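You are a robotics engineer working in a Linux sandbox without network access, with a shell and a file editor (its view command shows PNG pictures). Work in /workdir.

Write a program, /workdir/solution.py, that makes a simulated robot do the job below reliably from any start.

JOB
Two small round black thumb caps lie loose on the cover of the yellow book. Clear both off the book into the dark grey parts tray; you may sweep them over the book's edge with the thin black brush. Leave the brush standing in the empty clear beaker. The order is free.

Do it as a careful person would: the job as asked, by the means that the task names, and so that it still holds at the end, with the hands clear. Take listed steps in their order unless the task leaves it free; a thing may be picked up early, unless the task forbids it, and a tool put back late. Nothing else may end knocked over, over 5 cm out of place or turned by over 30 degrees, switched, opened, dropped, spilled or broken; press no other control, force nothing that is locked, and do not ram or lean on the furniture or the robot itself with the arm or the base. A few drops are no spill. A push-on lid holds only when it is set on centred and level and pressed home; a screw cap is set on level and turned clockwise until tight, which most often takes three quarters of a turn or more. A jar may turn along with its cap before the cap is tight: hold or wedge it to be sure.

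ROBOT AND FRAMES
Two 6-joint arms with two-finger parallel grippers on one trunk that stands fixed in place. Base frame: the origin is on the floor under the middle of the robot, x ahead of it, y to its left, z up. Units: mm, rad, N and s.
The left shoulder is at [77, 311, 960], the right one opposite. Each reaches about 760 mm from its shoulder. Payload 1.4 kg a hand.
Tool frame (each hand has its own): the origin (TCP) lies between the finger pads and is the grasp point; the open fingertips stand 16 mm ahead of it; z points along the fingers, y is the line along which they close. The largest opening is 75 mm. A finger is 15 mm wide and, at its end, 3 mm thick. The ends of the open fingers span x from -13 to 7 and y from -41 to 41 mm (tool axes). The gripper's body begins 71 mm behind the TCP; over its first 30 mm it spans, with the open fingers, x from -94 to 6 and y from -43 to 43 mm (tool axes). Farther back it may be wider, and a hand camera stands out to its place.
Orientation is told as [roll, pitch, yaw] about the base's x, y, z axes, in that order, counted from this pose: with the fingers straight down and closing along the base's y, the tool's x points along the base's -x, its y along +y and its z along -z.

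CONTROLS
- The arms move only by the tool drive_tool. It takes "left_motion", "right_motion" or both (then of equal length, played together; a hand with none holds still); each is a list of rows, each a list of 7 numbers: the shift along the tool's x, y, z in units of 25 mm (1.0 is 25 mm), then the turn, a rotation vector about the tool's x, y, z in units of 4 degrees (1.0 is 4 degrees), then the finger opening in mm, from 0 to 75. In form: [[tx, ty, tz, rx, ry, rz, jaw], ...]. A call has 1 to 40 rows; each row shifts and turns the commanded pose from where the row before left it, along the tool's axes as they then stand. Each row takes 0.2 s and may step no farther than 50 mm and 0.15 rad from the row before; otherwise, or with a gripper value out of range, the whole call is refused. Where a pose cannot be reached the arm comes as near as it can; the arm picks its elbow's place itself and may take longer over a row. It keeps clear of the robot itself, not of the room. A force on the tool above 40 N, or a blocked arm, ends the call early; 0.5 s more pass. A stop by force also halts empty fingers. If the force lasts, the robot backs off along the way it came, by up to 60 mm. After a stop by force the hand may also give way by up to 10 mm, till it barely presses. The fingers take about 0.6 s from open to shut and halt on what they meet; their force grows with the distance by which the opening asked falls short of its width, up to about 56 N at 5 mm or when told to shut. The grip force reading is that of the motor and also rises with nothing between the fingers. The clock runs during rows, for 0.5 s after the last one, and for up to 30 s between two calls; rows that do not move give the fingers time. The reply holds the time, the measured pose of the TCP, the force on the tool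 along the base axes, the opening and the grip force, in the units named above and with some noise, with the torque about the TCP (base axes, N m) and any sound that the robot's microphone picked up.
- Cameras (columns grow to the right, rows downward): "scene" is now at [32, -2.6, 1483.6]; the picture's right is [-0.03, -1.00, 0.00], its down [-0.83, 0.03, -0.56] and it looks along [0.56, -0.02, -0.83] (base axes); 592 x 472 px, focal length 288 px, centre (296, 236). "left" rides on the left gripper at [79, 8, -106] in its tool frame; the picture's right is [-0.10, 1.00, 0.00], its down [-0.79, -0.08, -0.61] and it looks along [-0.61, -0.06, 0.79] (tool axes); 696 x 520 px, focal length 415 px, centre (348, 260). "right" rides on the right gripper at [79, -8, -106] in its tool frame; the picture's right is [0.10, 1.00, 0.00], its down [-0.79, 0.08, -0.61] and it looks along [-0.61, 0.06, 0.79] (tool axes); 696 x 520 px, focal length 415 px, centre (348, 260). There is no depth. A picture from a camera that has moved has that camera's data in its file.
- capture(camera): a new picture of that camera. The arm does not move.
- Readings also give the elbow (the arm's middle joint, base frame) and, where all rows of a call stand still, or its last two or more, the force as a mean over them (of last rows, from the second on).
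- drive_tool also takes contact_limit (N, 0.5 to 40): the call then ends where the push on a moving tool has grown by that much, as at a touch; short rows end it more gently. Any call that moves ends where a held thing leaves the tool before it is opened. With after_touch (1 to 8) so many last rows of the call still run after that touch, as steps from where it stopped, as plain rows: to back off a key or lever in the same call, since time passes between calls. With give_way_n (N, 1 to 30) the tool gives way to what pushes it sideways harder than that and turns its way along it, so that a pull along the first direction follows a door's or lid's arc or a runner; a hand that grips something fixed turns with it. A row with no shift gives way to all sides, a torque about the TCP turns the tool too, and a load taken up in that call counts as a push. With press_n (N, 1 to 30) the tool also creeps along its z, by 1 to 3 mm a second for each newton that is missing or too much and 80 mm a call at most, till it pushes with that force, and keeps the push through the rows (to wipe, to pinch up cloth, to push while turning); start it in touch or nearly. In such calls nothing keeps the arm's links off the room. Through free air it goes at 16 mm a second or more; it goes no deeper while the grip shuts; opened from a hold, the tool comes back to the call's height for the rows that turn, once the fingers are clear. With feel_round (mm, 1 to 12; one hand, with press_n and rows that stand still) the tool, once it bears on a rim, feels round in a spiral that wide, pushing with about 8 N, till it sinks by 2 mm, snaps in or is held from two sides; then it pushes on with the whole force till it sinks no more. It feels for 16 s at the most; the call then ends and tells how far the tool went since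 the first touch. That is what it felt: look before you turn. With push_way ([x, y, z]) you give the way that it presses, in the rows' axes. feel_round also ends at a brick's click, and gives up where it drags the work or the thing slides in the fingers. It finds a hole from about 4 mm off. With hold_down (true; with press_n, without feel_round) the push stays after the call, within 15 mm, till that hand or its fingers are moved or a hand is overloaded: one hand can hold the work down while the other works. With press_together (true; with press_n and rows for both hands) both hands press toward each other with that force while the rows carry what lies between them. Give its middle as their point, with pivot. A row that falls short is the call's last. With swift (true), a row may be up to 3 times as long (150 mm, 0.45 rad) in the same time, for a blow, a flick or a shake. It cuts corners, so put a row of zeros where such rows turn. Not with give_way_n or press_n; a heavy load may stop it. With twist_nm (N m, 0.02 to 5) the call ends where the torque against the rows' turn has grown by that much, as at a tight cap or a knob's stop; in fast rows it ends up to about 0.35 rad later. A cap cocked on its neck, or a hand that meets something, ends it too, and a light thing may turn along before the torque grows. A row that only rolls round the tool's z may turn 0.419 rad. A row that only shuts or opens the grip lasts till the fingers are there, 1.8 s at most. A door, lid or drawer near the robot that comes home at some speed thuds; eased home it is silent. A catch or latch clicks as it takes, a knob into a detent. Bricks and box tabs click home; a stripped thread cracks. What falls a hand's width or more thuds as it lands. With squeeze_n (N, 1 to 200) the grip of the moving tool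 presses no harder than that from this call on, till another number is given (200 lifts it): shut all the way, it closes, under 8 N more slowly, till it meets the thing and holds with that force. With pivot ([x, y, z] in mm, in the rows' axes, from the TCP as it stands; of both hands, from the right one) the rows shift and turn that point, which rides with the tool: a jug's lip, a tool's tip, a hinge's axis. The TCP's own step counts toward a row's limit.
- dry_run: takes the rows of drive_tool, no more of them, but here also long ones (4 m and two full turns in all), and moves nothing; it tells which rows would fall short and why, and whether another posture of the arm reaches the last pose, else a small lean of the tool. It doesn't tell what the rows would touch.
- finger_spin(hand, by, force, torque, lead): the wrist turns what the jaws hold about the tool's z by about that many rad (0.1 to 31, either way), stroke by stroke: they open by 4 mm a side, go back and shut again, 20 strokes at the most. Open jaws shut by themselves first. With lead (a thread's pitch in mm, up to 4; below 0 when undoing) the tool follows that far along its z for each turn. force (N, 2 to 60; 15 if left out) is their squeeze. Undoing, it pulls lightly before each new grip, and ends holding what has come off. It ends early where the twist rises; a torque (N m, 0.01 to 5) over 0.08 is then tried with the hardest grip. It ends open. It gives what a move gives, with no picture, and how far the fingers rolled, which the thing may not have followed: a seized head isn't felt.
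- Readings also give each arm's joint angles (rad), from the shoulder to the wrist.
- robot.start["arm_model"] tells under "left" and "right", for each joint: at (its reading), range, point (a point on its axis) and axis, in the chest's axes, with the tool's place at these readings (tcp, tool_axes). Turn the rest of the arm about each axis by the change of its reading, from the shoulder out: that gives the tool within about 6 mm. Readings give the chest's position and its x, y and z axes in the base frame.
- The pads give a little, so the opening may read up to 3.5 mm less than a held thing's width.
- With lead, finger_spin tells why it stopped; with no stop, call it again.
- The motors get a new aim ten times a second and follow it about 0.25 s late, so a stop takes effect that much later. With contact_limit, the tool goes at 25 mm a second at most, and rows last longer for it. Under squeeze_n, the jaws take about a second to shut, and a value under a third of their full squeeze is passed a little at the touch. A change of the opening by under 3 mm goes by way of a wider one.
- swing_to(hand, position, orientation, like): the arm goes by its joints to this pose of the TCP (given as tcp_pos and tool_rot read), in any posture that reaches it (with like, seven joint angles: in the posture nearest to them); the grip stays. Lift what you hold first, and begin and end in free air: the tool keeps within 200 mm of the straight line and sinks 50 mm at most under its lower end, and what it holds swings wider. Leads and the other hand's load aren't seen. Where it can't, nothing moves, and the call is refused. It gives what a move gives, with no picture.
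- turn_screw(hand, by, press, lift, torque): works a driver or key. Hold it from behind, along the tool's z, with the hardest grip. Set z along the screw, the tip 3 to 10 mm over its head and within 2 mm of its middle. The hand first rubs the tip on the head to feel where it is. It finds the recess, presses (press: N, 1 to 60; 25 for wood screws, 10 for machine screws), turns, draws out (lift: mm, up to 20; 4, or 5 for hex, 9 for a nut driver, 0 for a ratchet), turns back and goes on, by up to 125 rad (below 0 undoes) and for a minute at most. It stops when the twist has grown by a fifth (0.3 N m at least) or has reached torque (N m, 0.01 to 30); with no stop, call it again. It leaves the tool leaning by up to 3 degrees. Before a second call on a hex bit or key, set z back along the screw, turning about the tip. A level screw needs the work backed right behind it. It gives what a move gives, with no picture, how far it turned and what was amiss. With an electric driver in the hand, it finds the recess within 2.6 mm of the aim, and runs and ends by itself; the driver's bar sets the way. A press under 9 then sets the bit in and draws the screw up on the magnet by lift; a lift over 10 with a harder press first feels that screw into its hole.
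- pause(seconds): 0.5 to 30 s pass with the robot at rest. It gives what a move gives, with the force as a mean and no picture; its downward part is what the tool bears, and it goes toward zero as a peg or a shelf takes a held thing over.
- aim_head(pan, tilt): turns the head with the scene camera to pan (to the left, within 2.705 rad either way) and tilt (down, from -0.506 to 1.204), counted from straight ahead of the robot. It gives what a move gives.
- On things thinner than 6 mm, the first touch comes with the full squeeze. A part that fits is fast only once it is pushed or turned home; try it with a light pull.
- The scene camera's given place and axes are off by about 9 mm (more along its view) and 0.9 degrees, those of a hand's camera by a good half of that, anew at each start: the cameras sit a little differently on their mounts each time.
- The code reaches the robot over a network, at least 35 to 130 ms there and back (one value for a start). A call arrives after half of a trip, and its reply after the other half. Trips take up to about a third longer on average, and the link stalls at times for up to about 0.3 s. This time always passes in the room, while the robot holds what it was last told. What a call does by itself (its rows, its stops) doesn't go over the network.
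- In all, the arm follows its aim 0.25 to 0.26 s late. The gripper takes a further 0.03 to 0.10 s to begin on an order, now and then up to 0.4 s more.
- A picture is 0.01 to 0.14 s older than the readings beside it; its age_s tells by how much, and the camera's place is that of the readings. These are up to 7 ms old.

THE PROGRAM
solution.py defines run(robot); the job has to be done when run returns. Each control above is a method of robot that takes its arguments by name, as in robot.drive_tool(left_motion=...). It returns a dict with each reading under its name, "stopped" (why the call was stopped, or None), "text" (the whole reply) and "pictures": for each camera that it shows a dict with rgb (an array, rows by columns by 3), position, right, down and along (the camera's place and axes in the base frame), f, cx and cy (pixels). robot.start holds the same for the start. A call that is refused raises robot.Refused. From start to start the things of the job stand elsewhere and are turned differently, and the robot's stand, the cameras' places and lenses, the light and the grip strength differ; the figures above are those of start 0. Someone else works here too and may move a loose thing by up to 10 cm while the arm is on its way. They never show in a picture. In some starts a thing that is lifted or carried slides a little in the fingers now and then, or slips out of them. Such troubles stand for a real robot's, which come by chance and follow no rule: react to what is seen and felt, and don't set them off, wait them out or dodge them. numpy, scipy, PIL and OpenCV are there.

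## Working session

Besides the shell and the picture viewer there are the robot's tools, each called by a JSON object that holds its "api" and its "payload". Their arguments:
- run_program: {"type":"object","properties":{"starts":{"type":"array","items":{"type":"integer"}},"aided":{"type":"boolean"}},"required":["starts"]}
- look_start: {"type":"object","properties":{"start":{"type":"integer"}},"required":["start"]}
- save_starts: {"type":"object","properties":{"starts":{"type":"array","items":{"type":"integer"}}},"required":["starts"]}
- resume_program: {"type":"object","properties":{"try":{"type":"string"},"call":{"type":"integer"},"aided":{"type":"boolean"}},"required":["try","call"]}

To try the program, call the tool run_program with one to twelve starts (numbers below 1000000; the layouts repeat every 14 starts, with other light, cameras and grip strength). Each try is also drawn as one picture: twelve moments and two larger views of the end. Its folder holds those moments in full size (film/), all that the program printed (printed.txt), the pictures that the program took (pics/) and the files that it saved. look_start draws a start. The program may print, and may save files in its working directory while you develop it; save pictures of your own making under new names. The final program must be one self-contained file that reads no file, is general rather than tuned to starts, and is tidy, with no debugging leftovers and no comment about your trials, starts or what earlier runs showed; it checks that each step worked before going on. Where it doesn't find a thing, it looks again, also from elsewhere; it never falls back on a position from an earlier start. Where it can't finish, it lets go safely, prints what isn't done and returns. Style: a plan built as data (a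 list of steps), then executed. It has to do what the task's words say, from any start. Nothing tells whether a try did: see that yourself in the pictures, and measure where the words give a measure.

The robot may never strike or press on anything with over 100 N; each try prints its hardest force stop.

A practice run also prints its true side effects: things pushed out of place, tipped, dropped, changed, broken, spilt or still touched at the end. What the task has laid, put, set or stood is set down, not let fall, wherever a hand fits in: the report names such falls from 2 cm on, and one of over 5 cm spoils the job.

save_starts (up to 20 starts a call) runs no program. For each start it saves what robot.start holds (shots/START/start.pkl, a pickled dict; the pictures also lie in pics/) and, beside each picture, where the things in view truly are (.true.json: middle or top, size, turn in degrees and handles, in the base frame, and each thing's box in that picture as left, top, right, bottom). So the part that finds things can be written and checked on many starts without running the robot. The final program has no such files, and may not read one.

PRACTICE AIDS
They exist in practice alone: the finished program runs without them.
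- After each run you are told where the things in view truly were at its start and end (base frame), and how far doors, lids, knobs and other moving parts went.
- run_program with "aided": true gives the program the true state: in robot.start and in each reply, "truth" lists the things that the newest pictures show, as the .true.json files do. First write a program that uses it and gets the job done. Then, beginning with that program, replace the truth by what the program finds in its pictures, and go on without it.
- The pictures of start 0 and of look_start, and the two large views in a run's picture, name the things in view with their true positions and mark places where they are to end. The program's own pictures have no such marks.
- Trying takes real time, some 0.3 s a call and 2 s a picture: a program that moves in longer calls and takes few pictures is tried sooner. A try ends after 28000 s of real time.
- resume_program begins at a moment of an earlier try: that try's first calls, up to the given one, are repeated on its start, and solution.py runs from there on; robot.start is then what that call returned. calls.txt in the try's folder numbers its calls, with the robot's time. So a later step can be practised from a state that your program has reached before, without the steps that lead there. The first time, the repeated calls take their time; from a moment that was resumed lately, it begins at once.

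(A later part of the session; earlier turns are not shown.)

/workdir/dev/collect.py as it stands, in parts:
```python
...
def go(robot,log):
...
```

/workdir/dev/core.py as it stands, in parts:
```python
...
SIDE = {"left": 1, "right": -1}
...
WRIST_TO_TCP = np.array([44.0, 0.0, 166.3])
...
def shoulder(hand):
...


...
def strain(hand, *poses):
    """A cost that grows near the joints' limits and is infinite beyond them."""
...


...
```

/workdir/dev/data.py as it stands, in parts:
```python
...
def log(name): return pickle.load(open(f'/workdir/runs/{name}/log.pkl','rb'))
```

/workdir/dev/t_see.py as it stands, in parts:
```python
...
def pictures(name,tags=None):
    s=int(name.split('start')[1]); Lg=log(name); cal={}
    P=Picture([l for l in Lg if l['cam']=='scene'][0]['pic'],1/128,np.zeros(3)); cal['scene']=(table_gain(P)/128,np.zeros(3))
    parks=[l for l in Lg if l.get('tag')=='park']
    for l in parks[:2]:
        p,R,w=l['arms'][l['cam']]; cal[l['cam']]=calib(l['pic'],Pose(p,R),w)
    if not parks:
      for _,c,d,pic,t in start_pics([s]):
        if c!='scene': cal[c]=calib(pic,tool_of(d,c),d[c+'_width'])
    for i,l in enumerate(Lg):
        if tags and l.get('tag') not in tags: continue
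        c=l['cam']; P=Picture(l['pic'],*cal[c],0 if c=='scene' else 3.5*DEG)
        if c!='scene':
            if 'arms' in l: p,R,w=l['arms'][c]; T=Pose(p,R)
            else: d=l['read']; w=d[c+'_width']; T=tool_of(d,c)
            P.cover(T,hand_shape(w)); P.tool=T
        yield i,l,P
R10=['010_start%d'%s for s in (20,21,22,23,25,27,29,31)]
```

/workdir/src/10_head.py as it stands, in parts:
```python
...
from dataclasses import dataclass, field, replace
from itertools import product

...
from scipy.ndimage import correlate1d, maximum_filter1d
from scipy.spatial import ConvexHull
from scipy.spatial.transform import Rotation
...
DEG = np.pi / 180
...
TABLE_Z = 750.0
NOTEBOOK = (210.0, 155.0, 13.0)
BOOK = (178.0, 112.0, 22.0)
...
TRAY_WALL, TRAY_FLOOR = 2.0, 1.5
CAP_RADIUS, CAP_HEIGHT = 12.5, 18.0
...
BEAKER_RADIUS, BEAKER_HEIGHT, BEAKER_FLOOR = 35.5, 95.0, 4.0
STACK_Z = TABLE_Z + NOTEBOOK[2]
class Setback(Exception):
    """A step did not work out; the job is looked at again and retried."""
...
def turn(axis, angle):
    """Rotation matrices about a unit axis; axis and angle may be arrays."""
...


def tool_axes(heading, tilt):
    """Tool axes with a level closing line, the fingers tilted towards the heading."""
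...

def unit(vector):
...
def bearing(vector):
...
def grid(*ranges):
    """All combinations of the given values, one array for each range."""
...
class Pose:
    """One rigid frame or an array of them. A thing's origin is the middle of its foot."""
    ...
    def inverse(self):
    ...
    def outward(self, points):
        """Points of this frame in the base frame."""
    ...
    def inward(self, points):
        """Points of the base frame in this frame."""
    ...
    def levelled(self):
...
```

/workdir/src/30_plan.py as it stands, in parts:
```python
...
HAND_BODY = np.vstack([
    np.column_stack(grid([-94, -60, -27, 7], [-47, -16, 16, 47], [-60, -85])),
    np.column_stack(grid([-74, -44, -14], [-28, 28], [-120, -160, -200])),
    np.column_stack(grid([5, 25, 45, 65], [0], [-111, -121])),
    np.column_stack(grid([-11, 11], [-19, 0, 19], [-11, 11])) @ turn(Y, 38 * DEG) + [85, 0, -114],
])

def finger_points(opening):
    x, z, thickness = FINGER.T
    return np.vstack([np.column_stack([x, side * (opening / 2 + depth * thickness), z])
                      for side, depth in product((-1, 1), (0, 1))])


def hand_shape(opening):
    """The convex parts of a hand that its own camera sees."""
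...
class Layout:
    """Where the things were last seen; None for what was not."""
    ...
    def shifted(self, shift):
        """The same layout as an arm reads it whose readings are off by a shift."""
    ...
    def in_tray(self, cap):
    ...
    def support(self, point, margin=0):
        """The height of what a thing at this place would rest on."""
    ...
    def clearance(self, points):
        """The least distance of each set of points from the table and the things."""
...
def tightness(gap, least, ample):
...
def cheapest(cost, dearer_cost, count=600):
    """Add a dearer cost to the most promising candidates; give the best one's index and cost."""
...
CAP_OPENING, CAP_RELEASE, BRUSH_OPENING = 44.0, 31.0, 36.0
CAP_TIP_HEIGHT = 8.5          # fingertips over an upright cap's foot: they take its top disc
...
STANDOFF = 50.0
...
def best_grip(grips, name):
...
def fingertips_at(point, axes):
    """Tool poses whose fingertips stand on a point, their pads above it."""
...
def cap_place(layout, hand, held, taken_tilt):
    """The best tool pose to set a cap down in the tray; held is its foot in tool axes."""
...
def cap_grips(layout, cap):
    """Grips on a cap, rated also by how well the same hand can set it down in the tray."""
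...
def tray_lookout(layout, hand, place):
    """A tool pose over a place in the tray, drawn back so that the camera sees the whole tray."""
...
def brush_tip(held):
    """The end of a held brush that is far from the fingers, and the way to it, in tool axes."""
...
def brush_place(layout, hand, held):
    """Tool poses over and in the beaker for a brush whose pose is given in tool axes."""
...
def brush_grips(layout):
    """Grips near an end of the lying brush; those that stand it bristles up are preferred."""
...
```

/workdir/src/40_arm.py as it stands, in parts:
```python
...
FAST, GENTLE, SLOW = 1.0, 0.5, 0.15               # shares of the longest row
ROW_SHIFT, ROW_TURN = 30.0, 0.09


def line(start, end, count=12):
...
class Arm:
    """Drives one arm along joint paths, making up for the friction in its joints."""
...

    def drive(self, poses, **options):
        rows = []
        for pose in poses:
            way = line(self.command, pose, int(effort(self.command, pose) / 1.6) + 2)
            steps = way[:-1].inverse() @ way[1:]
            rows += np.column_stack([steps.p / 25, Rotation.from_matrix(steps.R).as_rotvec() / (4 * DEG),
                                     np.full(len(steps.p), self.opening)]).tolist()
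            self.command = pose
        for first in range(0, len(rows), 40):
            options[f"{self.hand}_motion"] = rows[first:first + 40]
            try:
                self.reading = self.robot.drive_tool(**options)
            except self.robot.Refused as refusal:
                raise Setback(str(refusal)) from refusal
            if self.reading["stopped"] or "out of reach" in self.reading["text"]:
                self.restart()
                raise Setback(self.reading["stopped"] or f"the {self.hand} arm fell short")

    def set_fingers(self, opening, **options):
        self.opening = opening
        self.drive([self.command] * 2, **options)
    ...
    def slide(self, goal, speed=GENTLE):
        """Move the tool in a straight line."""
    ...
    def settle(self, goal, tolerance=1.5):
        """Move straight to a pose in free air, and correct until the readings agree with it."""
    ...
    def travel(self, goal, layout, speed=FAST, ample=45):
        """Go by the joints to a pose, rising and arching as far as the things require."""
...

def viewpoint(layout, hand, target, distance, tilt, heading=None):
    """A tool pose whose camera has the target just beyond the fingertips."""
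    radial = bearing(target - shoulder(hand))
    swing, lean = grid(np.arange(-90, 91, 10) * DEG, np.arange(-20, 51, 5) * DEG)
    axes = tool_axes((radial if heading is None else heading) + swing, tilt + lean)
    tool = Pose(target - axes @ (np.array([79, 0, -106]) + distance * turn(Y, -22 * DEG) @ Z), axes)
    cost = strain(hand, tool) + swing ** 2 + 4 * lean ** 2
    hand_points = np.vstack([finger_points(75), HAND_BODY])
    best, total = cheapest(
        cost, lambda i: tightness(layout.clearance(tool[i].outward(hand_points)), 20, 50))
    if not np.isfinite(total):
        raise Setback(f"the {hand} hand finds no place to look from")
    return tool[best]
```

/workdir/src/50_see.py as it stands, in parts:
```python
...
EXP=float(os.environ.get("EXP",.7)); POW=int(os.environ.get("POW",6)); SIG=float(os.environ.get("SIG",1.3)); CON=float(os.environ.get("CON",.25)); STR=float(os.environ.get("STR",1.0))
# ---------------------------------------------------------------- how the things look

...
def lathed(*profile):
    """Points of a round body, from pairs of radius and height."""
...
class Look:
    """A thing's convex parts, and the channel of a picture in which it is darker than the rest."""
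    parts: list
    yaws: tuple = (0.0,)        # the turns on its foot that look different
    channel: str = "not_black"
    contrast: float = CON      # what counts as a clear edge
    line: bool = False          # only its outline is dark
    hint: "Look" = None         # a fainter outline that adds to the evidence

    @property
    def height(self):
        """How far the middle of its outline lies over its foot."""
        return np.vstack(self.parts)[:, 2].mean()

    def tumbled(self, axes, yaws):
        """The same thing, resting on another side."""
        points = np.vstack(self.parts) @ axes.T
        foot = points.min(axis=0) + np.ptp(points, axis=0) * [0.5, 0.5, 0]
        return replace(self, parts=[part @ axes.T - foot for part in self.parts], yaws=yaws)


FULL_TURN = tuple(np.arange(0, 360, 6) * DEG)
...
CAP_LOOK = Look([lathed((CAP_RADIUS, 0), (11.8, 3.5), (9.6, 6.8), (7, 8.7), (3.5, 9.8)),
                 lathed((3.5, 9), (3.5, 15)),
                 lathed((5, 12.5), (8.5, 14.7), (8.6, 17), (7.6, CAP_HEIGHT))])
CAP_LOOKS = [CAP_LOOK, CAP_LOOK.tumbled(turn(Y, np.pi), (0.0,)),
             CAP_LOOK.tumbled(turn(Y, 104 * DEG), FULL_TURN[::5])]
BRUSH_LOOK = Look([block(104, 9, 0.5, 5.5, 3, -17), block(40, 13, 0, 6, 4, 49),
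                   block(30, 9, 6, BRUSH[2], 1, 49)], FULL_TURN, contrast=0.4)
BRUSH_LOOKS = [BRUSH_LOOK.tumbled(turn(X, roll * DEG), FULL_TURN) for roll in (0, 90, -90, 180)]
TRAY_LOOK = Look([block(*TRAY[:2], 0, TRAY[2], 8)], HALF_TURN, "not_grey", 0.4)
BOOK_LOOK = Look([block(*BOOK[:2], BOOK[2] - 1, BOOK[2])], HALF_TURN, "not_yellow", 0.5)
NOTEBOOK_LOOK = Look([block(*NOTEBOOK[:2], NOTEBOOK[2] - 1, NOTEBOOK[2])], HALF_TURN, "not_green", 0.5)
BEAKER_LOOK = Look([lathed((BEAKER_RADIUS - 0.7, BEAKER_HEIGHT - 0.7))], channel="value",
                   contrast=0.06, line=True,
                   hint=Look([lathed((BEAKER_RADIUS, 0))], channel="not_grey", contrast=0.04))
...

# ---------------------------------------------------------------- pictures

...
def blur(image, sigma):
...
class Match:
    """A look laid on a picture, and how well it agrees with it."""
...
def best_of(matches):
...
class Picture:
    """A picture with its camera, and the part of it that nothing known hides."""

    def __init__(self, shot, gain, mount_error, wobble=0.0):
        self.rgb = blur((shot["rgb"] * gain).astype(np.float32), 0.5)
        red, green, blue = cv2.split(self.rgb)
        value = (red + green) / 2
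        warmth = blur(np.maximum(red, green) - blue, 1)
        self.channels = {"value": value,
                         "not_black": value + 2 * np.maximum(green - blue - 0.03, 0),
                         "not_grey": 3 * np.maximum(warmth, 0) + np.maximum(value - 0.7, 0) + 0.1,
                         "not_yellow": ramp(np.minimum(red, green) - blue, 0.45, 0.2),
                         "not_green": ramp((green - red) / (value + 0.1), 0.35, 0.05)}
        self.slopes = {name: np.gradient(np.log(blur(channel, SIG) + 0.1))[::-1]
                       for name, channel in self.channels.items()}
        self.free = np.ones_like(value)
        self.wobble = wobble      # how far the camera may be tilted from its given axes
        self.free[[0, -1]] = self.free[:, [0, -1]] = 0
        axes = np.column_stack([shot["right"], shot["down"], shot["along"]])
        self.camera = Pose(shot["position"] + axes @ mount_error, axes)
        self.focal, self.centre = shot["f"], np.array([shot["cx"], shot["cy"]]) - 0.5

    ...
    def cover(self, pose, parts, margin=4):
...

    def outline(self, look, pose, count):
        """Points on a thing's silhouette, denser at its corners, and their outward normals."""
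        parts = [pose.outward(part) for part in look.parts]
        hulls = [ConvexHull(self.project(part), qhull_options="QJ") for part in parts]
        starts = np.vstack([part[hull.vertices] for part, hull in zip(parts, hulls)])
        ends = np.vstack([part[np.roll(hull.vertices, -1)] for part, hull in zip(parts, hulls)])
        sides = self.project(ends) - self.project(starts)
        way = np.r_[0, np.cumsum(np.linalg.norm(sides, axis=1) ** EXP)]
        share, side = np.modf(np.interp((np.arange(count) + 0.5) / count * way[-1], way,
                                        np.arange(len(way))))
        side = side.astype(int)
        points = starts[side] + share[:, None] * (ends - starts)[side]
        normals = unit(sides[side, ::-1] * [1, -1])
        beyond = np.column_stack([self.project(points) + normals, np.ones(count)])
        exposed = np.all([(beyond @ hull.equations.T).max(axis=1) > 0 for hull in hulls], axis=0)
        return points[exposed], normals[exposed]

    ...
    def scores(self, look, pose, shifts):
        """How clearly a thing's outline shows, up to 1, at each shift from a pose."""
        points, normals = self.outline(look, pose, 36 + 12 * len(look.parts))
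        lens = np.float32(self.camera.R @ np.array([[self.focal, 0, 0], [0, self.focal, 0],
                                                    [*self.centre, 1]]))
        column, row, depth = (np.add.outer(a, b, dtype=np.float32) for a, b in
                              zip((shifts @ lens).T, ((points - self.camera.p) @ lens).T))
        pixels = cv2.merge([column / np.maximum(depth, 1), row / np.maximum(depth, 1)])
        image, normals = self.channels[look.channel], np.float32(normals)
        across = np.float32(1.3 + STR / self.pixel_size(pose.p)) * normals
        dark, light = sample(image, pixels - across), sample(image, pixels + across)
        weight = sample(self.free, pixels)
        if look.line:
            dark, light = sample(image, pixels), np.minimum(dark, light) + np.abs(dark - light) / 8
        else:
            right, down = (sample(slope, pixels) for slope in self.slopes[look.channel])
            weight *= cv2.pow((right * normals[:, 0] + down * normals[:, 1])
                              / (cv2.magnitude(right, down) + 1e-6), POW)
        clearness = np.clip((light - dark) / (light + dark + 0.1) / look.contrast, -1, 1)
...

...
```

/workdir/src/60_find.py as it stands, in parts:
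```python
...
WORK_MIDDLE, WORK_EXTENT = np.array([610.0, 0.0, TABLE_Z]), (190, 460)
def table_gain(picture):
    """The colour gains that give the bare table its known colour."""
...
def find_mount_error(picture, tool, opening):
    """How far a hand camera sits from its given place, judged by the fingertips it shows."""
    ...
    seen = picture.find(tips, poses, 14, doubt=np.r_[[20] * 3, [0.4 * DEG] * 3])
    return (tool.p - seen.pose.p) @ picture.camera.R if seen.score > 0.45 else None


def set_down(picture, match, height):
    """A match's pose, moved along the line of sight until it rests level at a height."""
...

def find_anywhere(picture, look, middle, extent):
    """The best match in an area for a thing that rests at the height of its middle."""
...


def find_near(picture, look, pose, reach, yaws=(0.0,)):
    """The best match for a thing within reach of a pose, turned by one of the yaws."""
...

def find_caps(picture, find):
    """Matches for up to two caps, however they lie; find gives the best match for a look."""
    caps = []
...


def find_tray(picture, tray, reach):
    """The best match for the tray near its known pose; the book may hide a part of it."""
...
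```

```bash
cd /workdir && ./py - <<'E'
s=open('src/50_see.py').read()
s=s[s.index('# ------'):]
s=s.replace('** EXP','** 0.7').replace('1e-6), POW)','1e-6), 6)').replace('blur(channel, SIG)','blur(channel, 1.3)').replace('float = CON ','float = 0.25 ').replace('1.3 + STR /','1.3 + 1 /')
s=s.replace("TRAY_LOOK =","STICK_LOOK = Look([lathed((3.7, 0), (3.7, 100))])       # the brush's shaft, from its low end\nTRAY_LOOK =")
open('src/50_see.py','w').write(s)

s=open('src/40_arm.py').read()
a=s.index('def viewpoint')
s=s[:a]+'''def viewpoint(layout, hand, other, target, distance, tilt, heading=None):
    """A tool pose clear of the other arm whose camera has the target just beyond the fingertips."""
    radial = bearing(target - shoulder(hand))
    swing, lean = grid(np.arange(-90, 91, 10) * DEG, np.arange(-20, 51, 5) * DEG)
    axes = tool_axes((radial if heading is None else heading) + swing, tilt + lean)
    tool = Pose(target - axes @ (HAND_CAMERA + distance * turn(Y, -24 * DEG) @ Z), axes)

    def crowding(index):
        points = tool[index].outward(np.vstack([finger_points(75), HAND_BODY]))
        return (tightness(layout.clearance(points), 30, 60)
                + tightness(KDTree(other.body).query(points)[0].min(axis=-1), 90, 150))

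    best, total = cheapest(strain(hand, tool) + 2 * swing ** 2 + 4 * lean ** 2, crowding)
    if not np.isfinite(total):
        raise Setback(f"the {hand} hand finds no place to look from")
    return tool[best]


'''
s=s.replace('''    def drive(self''','''    @property
    def body(self):
        """Points on the hand and along the forearm."""
        hand = self.pose.outward(np.vstack([-WRIST_TO_TCP, finger_points(self.width), HAND_BODY]))
        return np.vstack([hand, np.linspace(hand[0], self.reading[f"{self.hand}_elbow"], 10)])

    def drive(self''')
s=s.replace('''the {self.hand} arm fell short")
''','''the {self.hand} arm fell short")
        if len(self.load) and self.width < EMPTY_WIDTH:
            raise Setback("the held thing slipped out")
''')
s=s.replace("ROW_SHIFT, ROW_TURN = 30.0, 0.09\n","ROW_SHIFT, ROW_TURN = 30.0, 0.09\nEMPTY_WIDTH = 2.5                                 # fingers closer than this hold nothing\n")
open('src/40_arm.py','w').write(s)
s=open('src/30_plan.py').read()
s=s.replace("\n\ndef finger_points","HAND_CAMERA = np.array([79.0, 0.0, -106.0])\n\n\ndef finger_points",1)
open('src/30_plan.py','w').write(s)
s=open('src/10_head.py').read()
s=s.replace("import ConvexHull","import ConvexHull, KDTree").replace("from itertools import product","from itertools import islice, product\nfrom typing import Callable")
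open('src/10_head.py','w').write(s)

s=open('src/60_find.py').read()
s=s.replace('''def find_anywhere(''','''def resting_place(picture, layout, match):
    """The place nearest to a match, on its line of sight, where something holds it up."""
    levels = np.cumsum([layout.table, NOTEBOOK[2], TRAY_FLOOR, BOOK[2] - TRAY_FLOOR])
    places = [set_down(picture, match, level) for level in levels]
    return min(places, key=lambda place: (
        not layout.support(place.p, -10) - 1 < place.p[2] < layout.support(place.p, 10) + 1,
        np.linalg.norm(place.p - match.pose.p)))


def find_anywhere(''')
a=s.index('def find_caps'); b=s.index('def find_tray')
s=s[:a]+s[b:]+'''def find_things(picture, layout):
    """Add to the layout what it lacks, as far as a picture of the whole table shows it."""
    def find(look, least_score, height, middle=WORK_MIDDLE, extent=WORK_EXTENT):
        match = find_anywhere(picture, look, np.r_[middle[:2], height], extent)
        return set_down(picture, match, height) if match.score > least_score else None

    layout.beaker = layout.beaker or find(BEAKER_LOOK, 0.42, TABLE_Z)
    brush = None if layout.brush else find(BRUSH_LOOK, 0.66, TABLE_Z)
    layout.book = layout.book or find(BOOK_LOOK, 0.55, STACK_Z)
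    if layout.book:
        layout.tray = layout.tray or find(TRAY_LOOK, 0.6, STACK_Z, layout.book.p, (210, 210))
        for pose, look in ((layout.book, BOOK_LOOK), (layout.tray, TRAY_LOOK)):
            if pose:
                picture.cover(pose, look.parts, 1)
        layout.notebook = layout.notebook or find(NOTEBOOK_LOOK, 0.12, TABLE_Z, layout.book.p,
                                                  (70, 70))
    if brush:
        layout.brush = resting_place(picture, layout, Match(BRUSH_LOOK, brush, 1))


def find_caps(picture, find):
    """One cap after another, however it lies; find gives the best match for a look."""
    for look, least_score in zip(CAP_LOOKS, (0.55, 0.65, 0.65)):
        for _ in range(4):
            match = find(look)
            if match.score < least_score:
                break
            picture.cover(match.pose, look.parts, 1)
            yield match


def find_resting_caps(picture, layout, widely):
    """The caps on the book and in the tray, or also on the table around them."""
    areas = [(layout.book.p + BOOK[2] * Z, (110, 110)), (layout.tray.p, (55, 55))]
    if widely:
        areas.append(((layout.book.p + layout.tray.p - NOTEBOOK[2] * Z) / 2, (250, 300)))
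    for match in find_caps(picture, lambda look: best_of(find_anywhere(picture, look, *area)
                                                         for area in areas)):
        place = resting_place(picture, layout, match)
        if abs(place.p[2] - match.pose.p[2]) < 22:
            yield place


def find_lying_brush(picture, brush):
    """The best match for the brush near its known pose, either way round and on any side."""
    yaws = np.add.outer([0, 180], [-6, -3, 0, 3, 6]).ravel() * DEG
    best = Match(BRUSH_LOOK, brush, 0)
    for look in BRUSH_LOOKS:
        best = best_of([best, find_near(picture, look, brush, 50, yaws)])
        if best.score > 0.8:
            break
    return best


def find_held_brush(picture, look, tool, held):
    """The best match for the brush in a hand, in which it may have swivelled."""
    pad = Pose(12 * Z)
    poses = [tool @ pad @ Pose(np.zeros(3), turn(Y, angle * DEG)) @ pad.inverse() @ held
             for angle in range(-24, 25, 4)]
    return picture.find(look, poses, 45, doubt=np.r_[[20] * 3, [5 * DEG] * 3])


def find_standing_brush(picture, beaker):
    """The best match for the brush's shaft, leaning from the beaker's floor to its rim."""
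    poses = []
    for towards, lean in product(FULL_TURN[::2], np.arange(2, 35, 4) * DEG):
        axes = turn(Z, towards) @ turn(Y, lean)
        out = BEAKER_RADIUS - 5 - (BEAKER_HEIGHT - BEAKER_FLOOR) * np.tan(lean)
        poses.append(beaker @ Pose(turn(Z, towards) @ [out, 0, BEAKER_FLOOR], axes))
    return picture.find(STICK_LOOK, poses, 5)


'''
open('src/60_find.py','w').write(s)
E
cat > src/70_job.py <<'E'
# ---------------------------------------------------------------- the robot at its job

PARK = {hand: Pose(np.array([280.0, 450 * side, 1000]), tool_axes(0, 0.3))
        for hand, side in SIDE.items()}
OTHER = {"left": "right", "right": "left"}
# Ways to see the table: the head's pan and tilt, or a hand and the y that it looks at.
OVERVIEWS = [("scene", (0.0, 0.8)), ("scene", (-0.1, 0.45)), ("scene", (0.35, 0.65)),
             ("scene", (-0.5, 0.65)), ("right", -180), ("left", 100)]


class Camera:
    """Takes pictures, put right for its colour cast and for how it sits on its mount."""

    def __init__(self, robot, name, arm=None):
        self.robot, self.name, self.arm = robot, name, arm
        self.gain, self.mount_error = np.full(3, 1 / 128), np.zeros(3)
        self.calibrated = False

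    def picture(self):
        shot = self.robot.capture(camera=self.name)["pictures"][self.name]
        picture = Picture(shot, self.gain, self.mount_error)
        if self.arm and self.calibrated:
            picture.wobble = 3.5 * DEG
            picture.cover(self.arm.pose, hand_shape(self.arm.width))
        return picture

    def calibrate(self):
        picture = self.picture()
        if self.arm:
            self.mount_error += find_mount_error(picture, self.arm.pose, self.arm.width)
        self.gain *= table_gain(picture)
        self.calibrated = True


class Job:
    """The robot with what it knows of the table, and the actions and checks of the plan."""

    def __init__(self, robot):
        self.robot = robot
        self.arms = {hand: Arm(robot, hand) for hand in SIDE}
        self.cameras = {name: Camera(robot, name, self.arms.get(name)) for name in (*SIDE, "scene")}
        self.layout = Layout()
        self.grip = None            # how the thing in hand was taken
        self.brush_look = BRUSH_LOOK
        self.setbacks = 0

    # ---- looking

    def park(self, hand):
        arm = self.arms[hand]
        if not self.parked(hand):
            arm.travel(PARK[hand], self.layout)
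        if arm.opening < 75:
            arm.set_fingers(75)

    def parked(self, hand):
        return np.linalg.norm(self.arms[hand].pose.p - PARK[hand].p) < 25

    def park_both(self):
        for hand in SIDE:
            self.park(hand)

    def hands_clear(self):
        return all(map(self.parked, SIDE))

    def calibrate_cameras(self):
        self.robot.aim_head(pan=0.0, tilt=0.8)
        for camera in self.cameras.values():
            if not camera.calibrated:
                if camera.arm and self.setbacks:
                    camera.arm.travel(Pose(PARK[camera.name].p + [30, 0, 30],
                                           tool_axes(0, 0.3 + 0.1 * self.setbacks)), self.layout)
                camera.calibrate()

    def cameras_calibrated(self):
        return all(camera.calibrated for camera in self.cameras.values())

    def look(self, hand, target, distance, tilt, heading=None):
        """Bring an open hand's camera to bear on a target and take a picture."""
        arm = self.arms[hand]
        arm.travel(viewpoint(self.layout, hand, self.arms[OTHER[hand]], target, distance, tilt,
                             heading), self.layout)
        if arm.opening < 75:
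            arm.set_fingers(75)
        return self.cameras[hand].picture()

    def survey(self, *names):
        """Find the things afresh, looking from more places until the named ones are found."""
        self.park_both()
        self.layout = Layout(beaker_filled=self.layout.beaker_filled)
        for count in range(len(OVERVIEWS)):
            camera, aim = OVERVIEWS[(self.setbacks // 2 + count) % len(OVERVIEWS)]
            if camera == "scene":
                self.robot.aim_head(pan=aim[0], tilt=aim[1])
                find_things(self.cameras[camera].picture(), self.layout)
            else:
                find_things(self.look(camera, WORK_MIDDLE + aim * Y, 470, 0), self.layout)
                self.park(camera)
            if all(getattr(self.layout, name) for name in names):
                break

    def require(self, *names):
        for name in names:
            if not getattr(self.layout, name):
                raise Setback(f"no {name} in sight")

    # ---- holding

    def grasp(self, grip, widths, squeeze, shape):
        """Shut the fingers on a thing whose points are given in its own frame, and lift it."""
        arm = self.arms[grip.hand]
        arm.set_fingers(0, squeeze_n=squeeze)
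        if not widths[0] < arm.width < widths[1]:
            arm.set_fingers(arm.width + 25)
            raise Setback("the fingers missed")
        held = arm.pose.inverse() @ grip.thing
        held.p[1] = 0
        arm.load = held.outward(shape)
        self.grip = replace(grip, tool=arm.pose, thing=arm.pose @ held)
        arm.slide(grip.tool + 24 * Z, SLOW)

    def release(self, retreat=STANDOFF * Z):
        arm = self.arms[self.grip.hand]
        arm.load, self.grip = np.empty((0, 3)), None
        arm.set_fingers(max(arm.width + 12, CAP_RELEASE))
        arm.slide(arm.pose + retreat)

    def put_back(self):
        """Set the thing in hand down where it was taken from."""
        arm, tool = self.arms[self.grip.hand], self.grip.tool
        if arm.width > EMPTY_WIDTH:
            self.park(OTHER[arm.hand])
            arm.travel(tool + 24 * Z, self.layout, GENTLE, ample=20)
            arm.settle(tool + 6 * Z, 3)
            arm.slide(tool, SLOW)
        self.release()

    def recover(self):
        """After a setback: empty the hands safely, draw them back and doubt what was seen."""
        self.setbacks += 1
        for _ in range(4):
            try:
                if self.grip:
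                    self.put_back()
                self.park_both()
                self.layout = Layout(beaker_filled=self.layout.beaker_filled)
                return
            except Setback as setback:
                print(f"While drawing back: {setback}")

    # ---- the caps

    def caps_in_tray(self):
        """Look for both caps, from more places if need be, and tell whether they are in the tray."""
        if not self.layout.tray:
            self.survey("book", "tray", "beaker")
        self.require("book", "tray")
        layout, caps = self.layout, []
        first = "left" if self.parked("right") else "right"
        for hand, distance in product((first, OTHER[first]), (330,)) if False else (
                (first, 330), (OTHER[first], 330), (OTHER[first], 450), (first, 450)):
            self.park(OTHER[hand])
            picture = self.look(hand, (layout.book.p + layout.tray.p) / 2, distance, 0)
            tray = find_tray(picture, layout.tray, 50)
            if tray.score < 0.5:
                raise Setback("the tray is not where it was")
            picture.camera += layout.tray.p - tray.pose.p
            caps = max(caps, list(islice(find_resting_caps(picture, layout, distance > 400), 2)),
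                       key=len)
            if len(caps) == 2:
                break
        layout.caps = caps
        return sum(map(layout.in_tray, caps)) == 2

    def take_cap(self):
        """Close in on a loose cap, measuring it anew from two heights, and lift it."""
        loose = [cap for cap in self.layout.caps if not self.layout.in_tray(cap)]
        if not loose:
            raise Setback("a thumb cap is not in sight")
        grip = best_grip((grip for cap in loose for grip in cap_grips(self.layout, cap)), "cap")
        arm, cap = self.arms[grip.hand], grip.thing
        self.park(OTHER[grip.hand])
        arm.opening = CAP_OPENING
        arm.travel(grip.tool + STANDOFF * Z, self.layout)
        self.layout.caps = [other for other in self.layout.caps if other is not cap]

        picture = self.cameras[grip.hand].picture()
        seen = islice(find_caps(picture, lambda look: find_near(picture, look, cap, 50, look.yaws)), 2)
        seen = sorted(seen, key=lambda match: np.linalg.norm(match.pose.p - cap.p))
        if not seen or np.linalg.norm(seen[0].pose.p - cap.p) > 42:
            raise Setback("the cap is not where it was")
        self.layout = self.layout.shifted(seen[0].pose.p - cap.p)
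        self.layout.caps = [match.pose for match in seen[1:]] or self.layout.caps
        tips = (CAP_TIP_HEIGHT if seen[0].look is CAP_LOOK else 5) * Z
        tool = fingertips_at(seen[0].pose.p + tips, grip.tool.R)
        if self.layout.clearance(tool.outward(finger_points(CAP_OPENING))) < -3:
            raise Setback("something is in the fingers' way")
        arm.settle(tool + 22 * Z, 3)

        near = find_near(self.cameras[grip.hand].picture(), seen[0].look, seen[0].pose, 8)
        if near.score < 0.35:
            raise Setback("the cap is not where it was")
        tool = fingertips_at(near.pose.p + tips, tool.R)
        arm.settle(tool)
        self.grasp(replace(grip, tool=tool, thing=Pose(near.pose.p)), (12, 29), 25,
                   lathed((CAP_RADIUS, 0)))

    def set_cap_in_tray(self):
        """Carry the cap low over the tray, measure the tray from there and set the cap down."""
        hand, taken = self.grip.hand, self.grip.tool
        arm, foot, tilt = self.arms[hand], taken.inward(self.grip.thing.p), np.arccos(-taken.R[2, 2])
        place, _ = cap_place(self.layout, hand, foot, tilt)
        arm.travel(tray_lookout(self.layout, hand, place), self.layout, GENTLE, ample=10)
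        picture = self.cameras[hand].picture()
        picture.cover(arm.pose @ taken.inverse() @ self.grip.thing, CAP_LOOK.parts, 8)
        tray = find_tray(picture, self.layout.tray, 30)
        if tray.score < 0.4:
            raise Setback("the tray is not where it was")
        self.layout = self.layout.shifted(tray.pose.p - self.layout.tray.p)
        self.layout.tray = tray.pose.levelled()
        place, cost = cap_place(self.layout, hand, foot, tilt)
        if not np.isfinite(cost):
            raise Setback("no place in the tray can be reached")
        arm.slide(place + STANDOFF * Z)
        arm.settle(place + 10 * Z, 2.5)
        arm.slide(place, SLOW)
        self.release()

    # ---- the brush

    def brush_in_beaker(self):
        """Tell whether the brush has left the table and is seen standing in the beaker."""
        self.survey("beaker")
        self.require("beaker")
        if not self.layout.brush:
            for hand, distance in (("right", 300), ("left", 380), ("right", 400)):
                self.park(OTHER[hand])
                picture = self.look(hand, self.layout.beaker.p + 50 * Z, distance, 20 * DEG)
                rim = find_near(picture, BEAKER_LOOK, self.layout.beaker, 45)
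                if rim.score > 0.28 and find_standing_brush(picture, rim.pose).score > 0.5:
                    return True
        self.layout.beaker_filled = False
        return False

    def take_brush(self):
        """Find the brush's ends, pinch it near one of them off the table, and lift it."""
        if not (self.layout.brush and self.layout.tray):
            self.survey("beaker", "brush", "tray")
        self.require("beaker", "brush")
        brush = self.layout.brush
        hand = "left" if brush.p[1] > 100 else "right"
        across = brush.R[:, 1] * np.sign(brush.R[:, 1] @ (brush.p - shoulder(hand)))
        seen = find_lying_brush(self.look(hand, brush.p, 290, 0, bearing(across)), brush)
        if seen.score < 0.6:
            raise Setback("the brush is not where it was")
        self.brush_look = seen.look
        self.layout.brush = Pose(brush.p, seen.pose.levelled().R)
        grip = best_grip(brush_grips(self.layout), "brush")
        arm = self.arms[grip.hand]
        self.park(OTHER[grip.hand])
        arm.opening = BRUSH_OPENING
        arm.travel(grip.tool + (STANDOFF + 15) * Z, self.layout)

        near = find_near(self.cameras[grip.hand].picture(), seen.look,
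                         grip.thing + (seen.pose.p - brush.p) / 2, 25, np.arange(-6, 7, 3) * DEG)
        if near.score < 0.22:
            raise Setback("the brush is not where it was")
        self.layout = replace(self.layout.shifted(near.pose.p - brush.p), brush=None)
        brush = near.pose.levelled()
        tool = brush @ grip.thing.inverse() @ grip.tool
        arm.slide(tool + STANDOFF * Z)
        arm.settle(tool + 14 * Z, 2)
        arm.slide(tool + -7 * Z, SLOW)
        brush += (arm.pose.p[2] - tool.p[2]) * Z
        self.grasp(replace(grip, tool=tool, thing=brush), (3.5, 19), 200, np.vstack(seen.look.parts))

    def sight_beaker(self, picture, arm, held):
        """How much farther the beaker is from the brush's tip than reckoned, across the view."""
        beaker = self.layout.beaker
        brush = find_held_brush(picture, self.brush_look, arm.pose, held)
        rim = find_near(picture, BEAKER_LOOK, beaker, 50)
        if brush.score < 0.45 or rim.score < 0.33:
            return None
        tip = Pose(held.inward(brush_tip(held)[0]))
        top = Pose(BEAKER_HEIGHT * Z)
        return (picture.across((beaker @ top).p) @ ((rim.pose @ top).p - (beaker @ top).p)
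                - picture.across((arm.pose @ held @ tip).p)
                @ ((brush.pose @ tip).p - (arm.pose @ held @ tip).p))

    def watch(self, hand):
        """Pictures of the beaker's mouth from the head and from the free hand."""
        mouth = self.layout.beaker.p + BEAKER_HEIGHT * Z
        yield self.cameras["scene"].picture()
        for heading in (80, 40, 105):
            yield self.look(hand, mouth, 450, 30 * DEG, -SIDE[hand] * heading * DEG)

    def stand_brush_in_beaker(self):
        """Turn the brush upright, line it up with the beaker by sight, lower it and let go."""
        arm, held = self.arms[self.grip.hand], self.grip.tool.inverse() @ self.grip.thing
        over, inside, cost = brush_place(self.layout, arm.hand, held)
        if not np.isfinite(cost):
            raise Setback("the beaker cannot be reached")
        arm.travel(over, self.layout, GENTLE, ample=35)
        arm.settle(over, 3)
        weights, misses = [], []
        for picture in self.watch(OTHER[arm.hand]):
            miss = self.sight_beaker(picture, arm, held)
            if miss is not None:
                weights.append(picture.across(self.layout.beaker.p + BEAKER_HEIGHT * Z))
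                misses.append(miss)
            if len(misses) == 9:
                break
        if not misses:
            raise Setback("the brush is not seen over the beaker")
        shift = np.linalg.solve(sum(weights) + 0.03 * np.eye(3), sum(misses))
        self.layout.beaker += shift
        arm.settle(over + shift, 2.5)
        arm.slide(inside + (shift + 12 * Z), SLOW)
        arm.settle(inside + (shift + 12 * Z), 3)
        arm.slide(inside + shift, SLOW)
        self.release(60 * Z - 30 * inside.R[:, 2])
        self.layout.beaker_filled = True


# ---------------------------------------------------------------- the plan

@dataclass
class Step:
    """Something that is to hold, how to tell, and the actions that bring it nearer."""
    goal: str
    holds: Callable
    actions: list
    attempts: int


PLAN = [
    Step("cameras calibrated", Job.cameras_calibrated, [Job.park_both, Job.calibrate_cameras], 4),
    Step("both thumb caps in the tray", Job.caps_in_tray, [Job.take_cap, Job.set_cap_in_tray], 8),
    Step("brush standing in the beaker", Job.brush_in_beaker,
         [Job.take_brush, Job.stand_brush_in_beaker], 6),
    Step("both thumb caps in the tray", Job.caps_in_tray, [Job.take_cap, Job.set_cap_in_tray], 3),
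    Step("hands clear", Job.hands_clear, [Job.park_both], 3),
]


def carry_out(job, step):
    """Act until the step's goal is seen to hold or its attempts are used up."""
    for attempts_left in range(step.attempts, -1, -1):
        try:
            if step.holds(job):
                return True
            for action in step.actions if attempts_left else []:
                action(job)
        except Setback as setback:
            print(f"Setback on the way to '{step.goal}': {setback}")
            job.recover()
    return False


def run(robot):
    job = Job(robot)
    outcome = {step.goal: carry_out(job, step) for step in PLAN}
    for goal, done in outcome.items():
        print(f"{'Done' if done else 'NOT done'}: {goal}")
E
./py - <<'E'
s=open('/workdir/src/70_job.py').read()
s=s.replace('''        for hand, distance in product((first, OTHER[first]), (330,)) if False else (
                (first, 330), (OTHER[first], 330), (OTHER[first], 450), (first, 450)):''','''        for hand, distance in ((first, 330), (OTHER[first], 330), (OTHER[first], 450), (first, 450)):''')
open('/workdir/src/70_job.py','w').write(s)
s=open('/workdir/src/50_see.py').read()
s=s.replace("mount_error, wobble=0.0):","mount_error):").replace("self.wobble = wobble      #","self.wobble = 0.0       #")
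s=s.replace('''    def outline(''','''    def across(self, point):
        """The matrix that keeps the part of a shift at this point that the camera sees."""
        sight = unit(point - self.camera.p)
        return np.eye(3) - np.outer(sight, sight)

    def outline(''')
open('/workdir/src/50_see.py','w').write(s)
s=open('/workdir/src/60_find.py').read()
s=s.replace('''    return (tool.p - seen.pose.p) @ picture.camera.R if seen.score > 0.45 else None
''','''    if seen.score < 0.35:
        raise Setback("a hand camera does not show its fingertips")
    return (tool.p - seen.pose.p) @ picture.camera.R
''')
open('/workdir/src/60_find.py','w').write(s)
s=open('/workdir/dev/t_see.py').read()
s=s.replace("P=Picture(l['pic'],*cal[c],0 if c=='scene' else 3.5*DEG)","P=Picture(l['pic'],*cal[c]); P.wobble=0 if c=='scene' else 3.5*DEG")
open('/workdir/dev/t_see.py','w').write(s)
E
./mk; ./py - <<'E'
from t_see import *
of=Picture.find; last=[0]
def f(self,*a,**k): m=of(self,*a,**k); last[0]=m.score; return m
Picture.find=f
out=[]
for n in R10+['008_start0','008_start2','008_start4']:
    for l in log(n):
        if l['tag'] in('park','stack','watch') :
            p,R,w=l['arms'][l['cam']]
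            try: m=find_mount_error(Picture(l['pic'],1/128,np.zeros(3)),Pose(p,R),w)
            except Setback: m=np.zeros(3)
            out.append((n[9:],l['cam'],'%s %.2f'%(m,last[0])))
import itertools
for k,g in itertools.groupby(sorted(out,key=lambda o:o[:2]),key=lambda o:o[:2]): print(*k,*[o[2] for o in g][:3])
E
```

```text
0 left [ 0.7 -6.1  7.5] 0.70 [ 0.4 -5.4  7.8] 0.66 [-0.  -5.9  7.6] 0.67
0 right [-0.5 -1.8  1.4] 0.72
2 left [ 3.5 -1.9 -6.9] 0.69 [ 3.5 -1.6 -6.4] 0.47 [ 3.2 -1.5 -6.1] 0.44
2 right [ 0.3  1.  -1.1] 0.73
20 left [-4.3 -1.  -8.7] 0.72 [-4.9 -0.9 -8.8] 0.72 [-4.9 -0.5 -6.8] 0.73
20 right [1.7 0.4 2.2] 0.72
21 left [ 3.1 -0.9 -2.8] 0.57 [ 2.7 -1.3 -2.7] 0.66 [ 2.3 -0.5 -2.7] 0.69
21 right [-1.1 -2.7  4.5] 0.71
22 left [1.2 3.4 0.5] 0.68 [ 1.1  3.  -0.7] 0.66 [ 0.   3.8 -0.4] 0.66
22 right [-4.2  2.3  6.1] 0.70
23 left [ 1.7  0.6 -0. ] 0.69 [ 2.1  0.2 -0.4] 0.67
23 right [2.8 0.8 9.7] 0.72 [ 0.2  1.3 -0.1] 0.38
25 left [-0.7  2.8  7.1] 0.64 [-0.5  2.7  7.7] 0.67
25 right [ 2.8 -3.9 11.9] 0.68 [0. 0. 0.] 0.35
27 left [ 4.9 -0.2  3.3] 0.67 [ 4.6 -0.3  2.4] 0.70
27 right [5.2 2.  8.9] 0.72 [ -0.5   4.9 -13.7] 0.38
29 left [ 3.3 -0.2  9.3] 0.58 [ 3.4 -0.1  9.1] 0.52
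29 right [-2.1  6.6 10.8] 0.71
31 left [1.2 3.4 5. ] 0.69 [1.6 2.8 4.9] 0.63 [1.8 2.6 4.6] 0.66
31 right [  2.7   0.4 -12.3] 0.73
4 left [-0.3  1.7  6.4] 0.62 [0.1 2.  6.7] 0.58
4 right [ 3.8 -2.1  5.4] 0.71 [ 3.6 -2.6  5. ] 0.38
```

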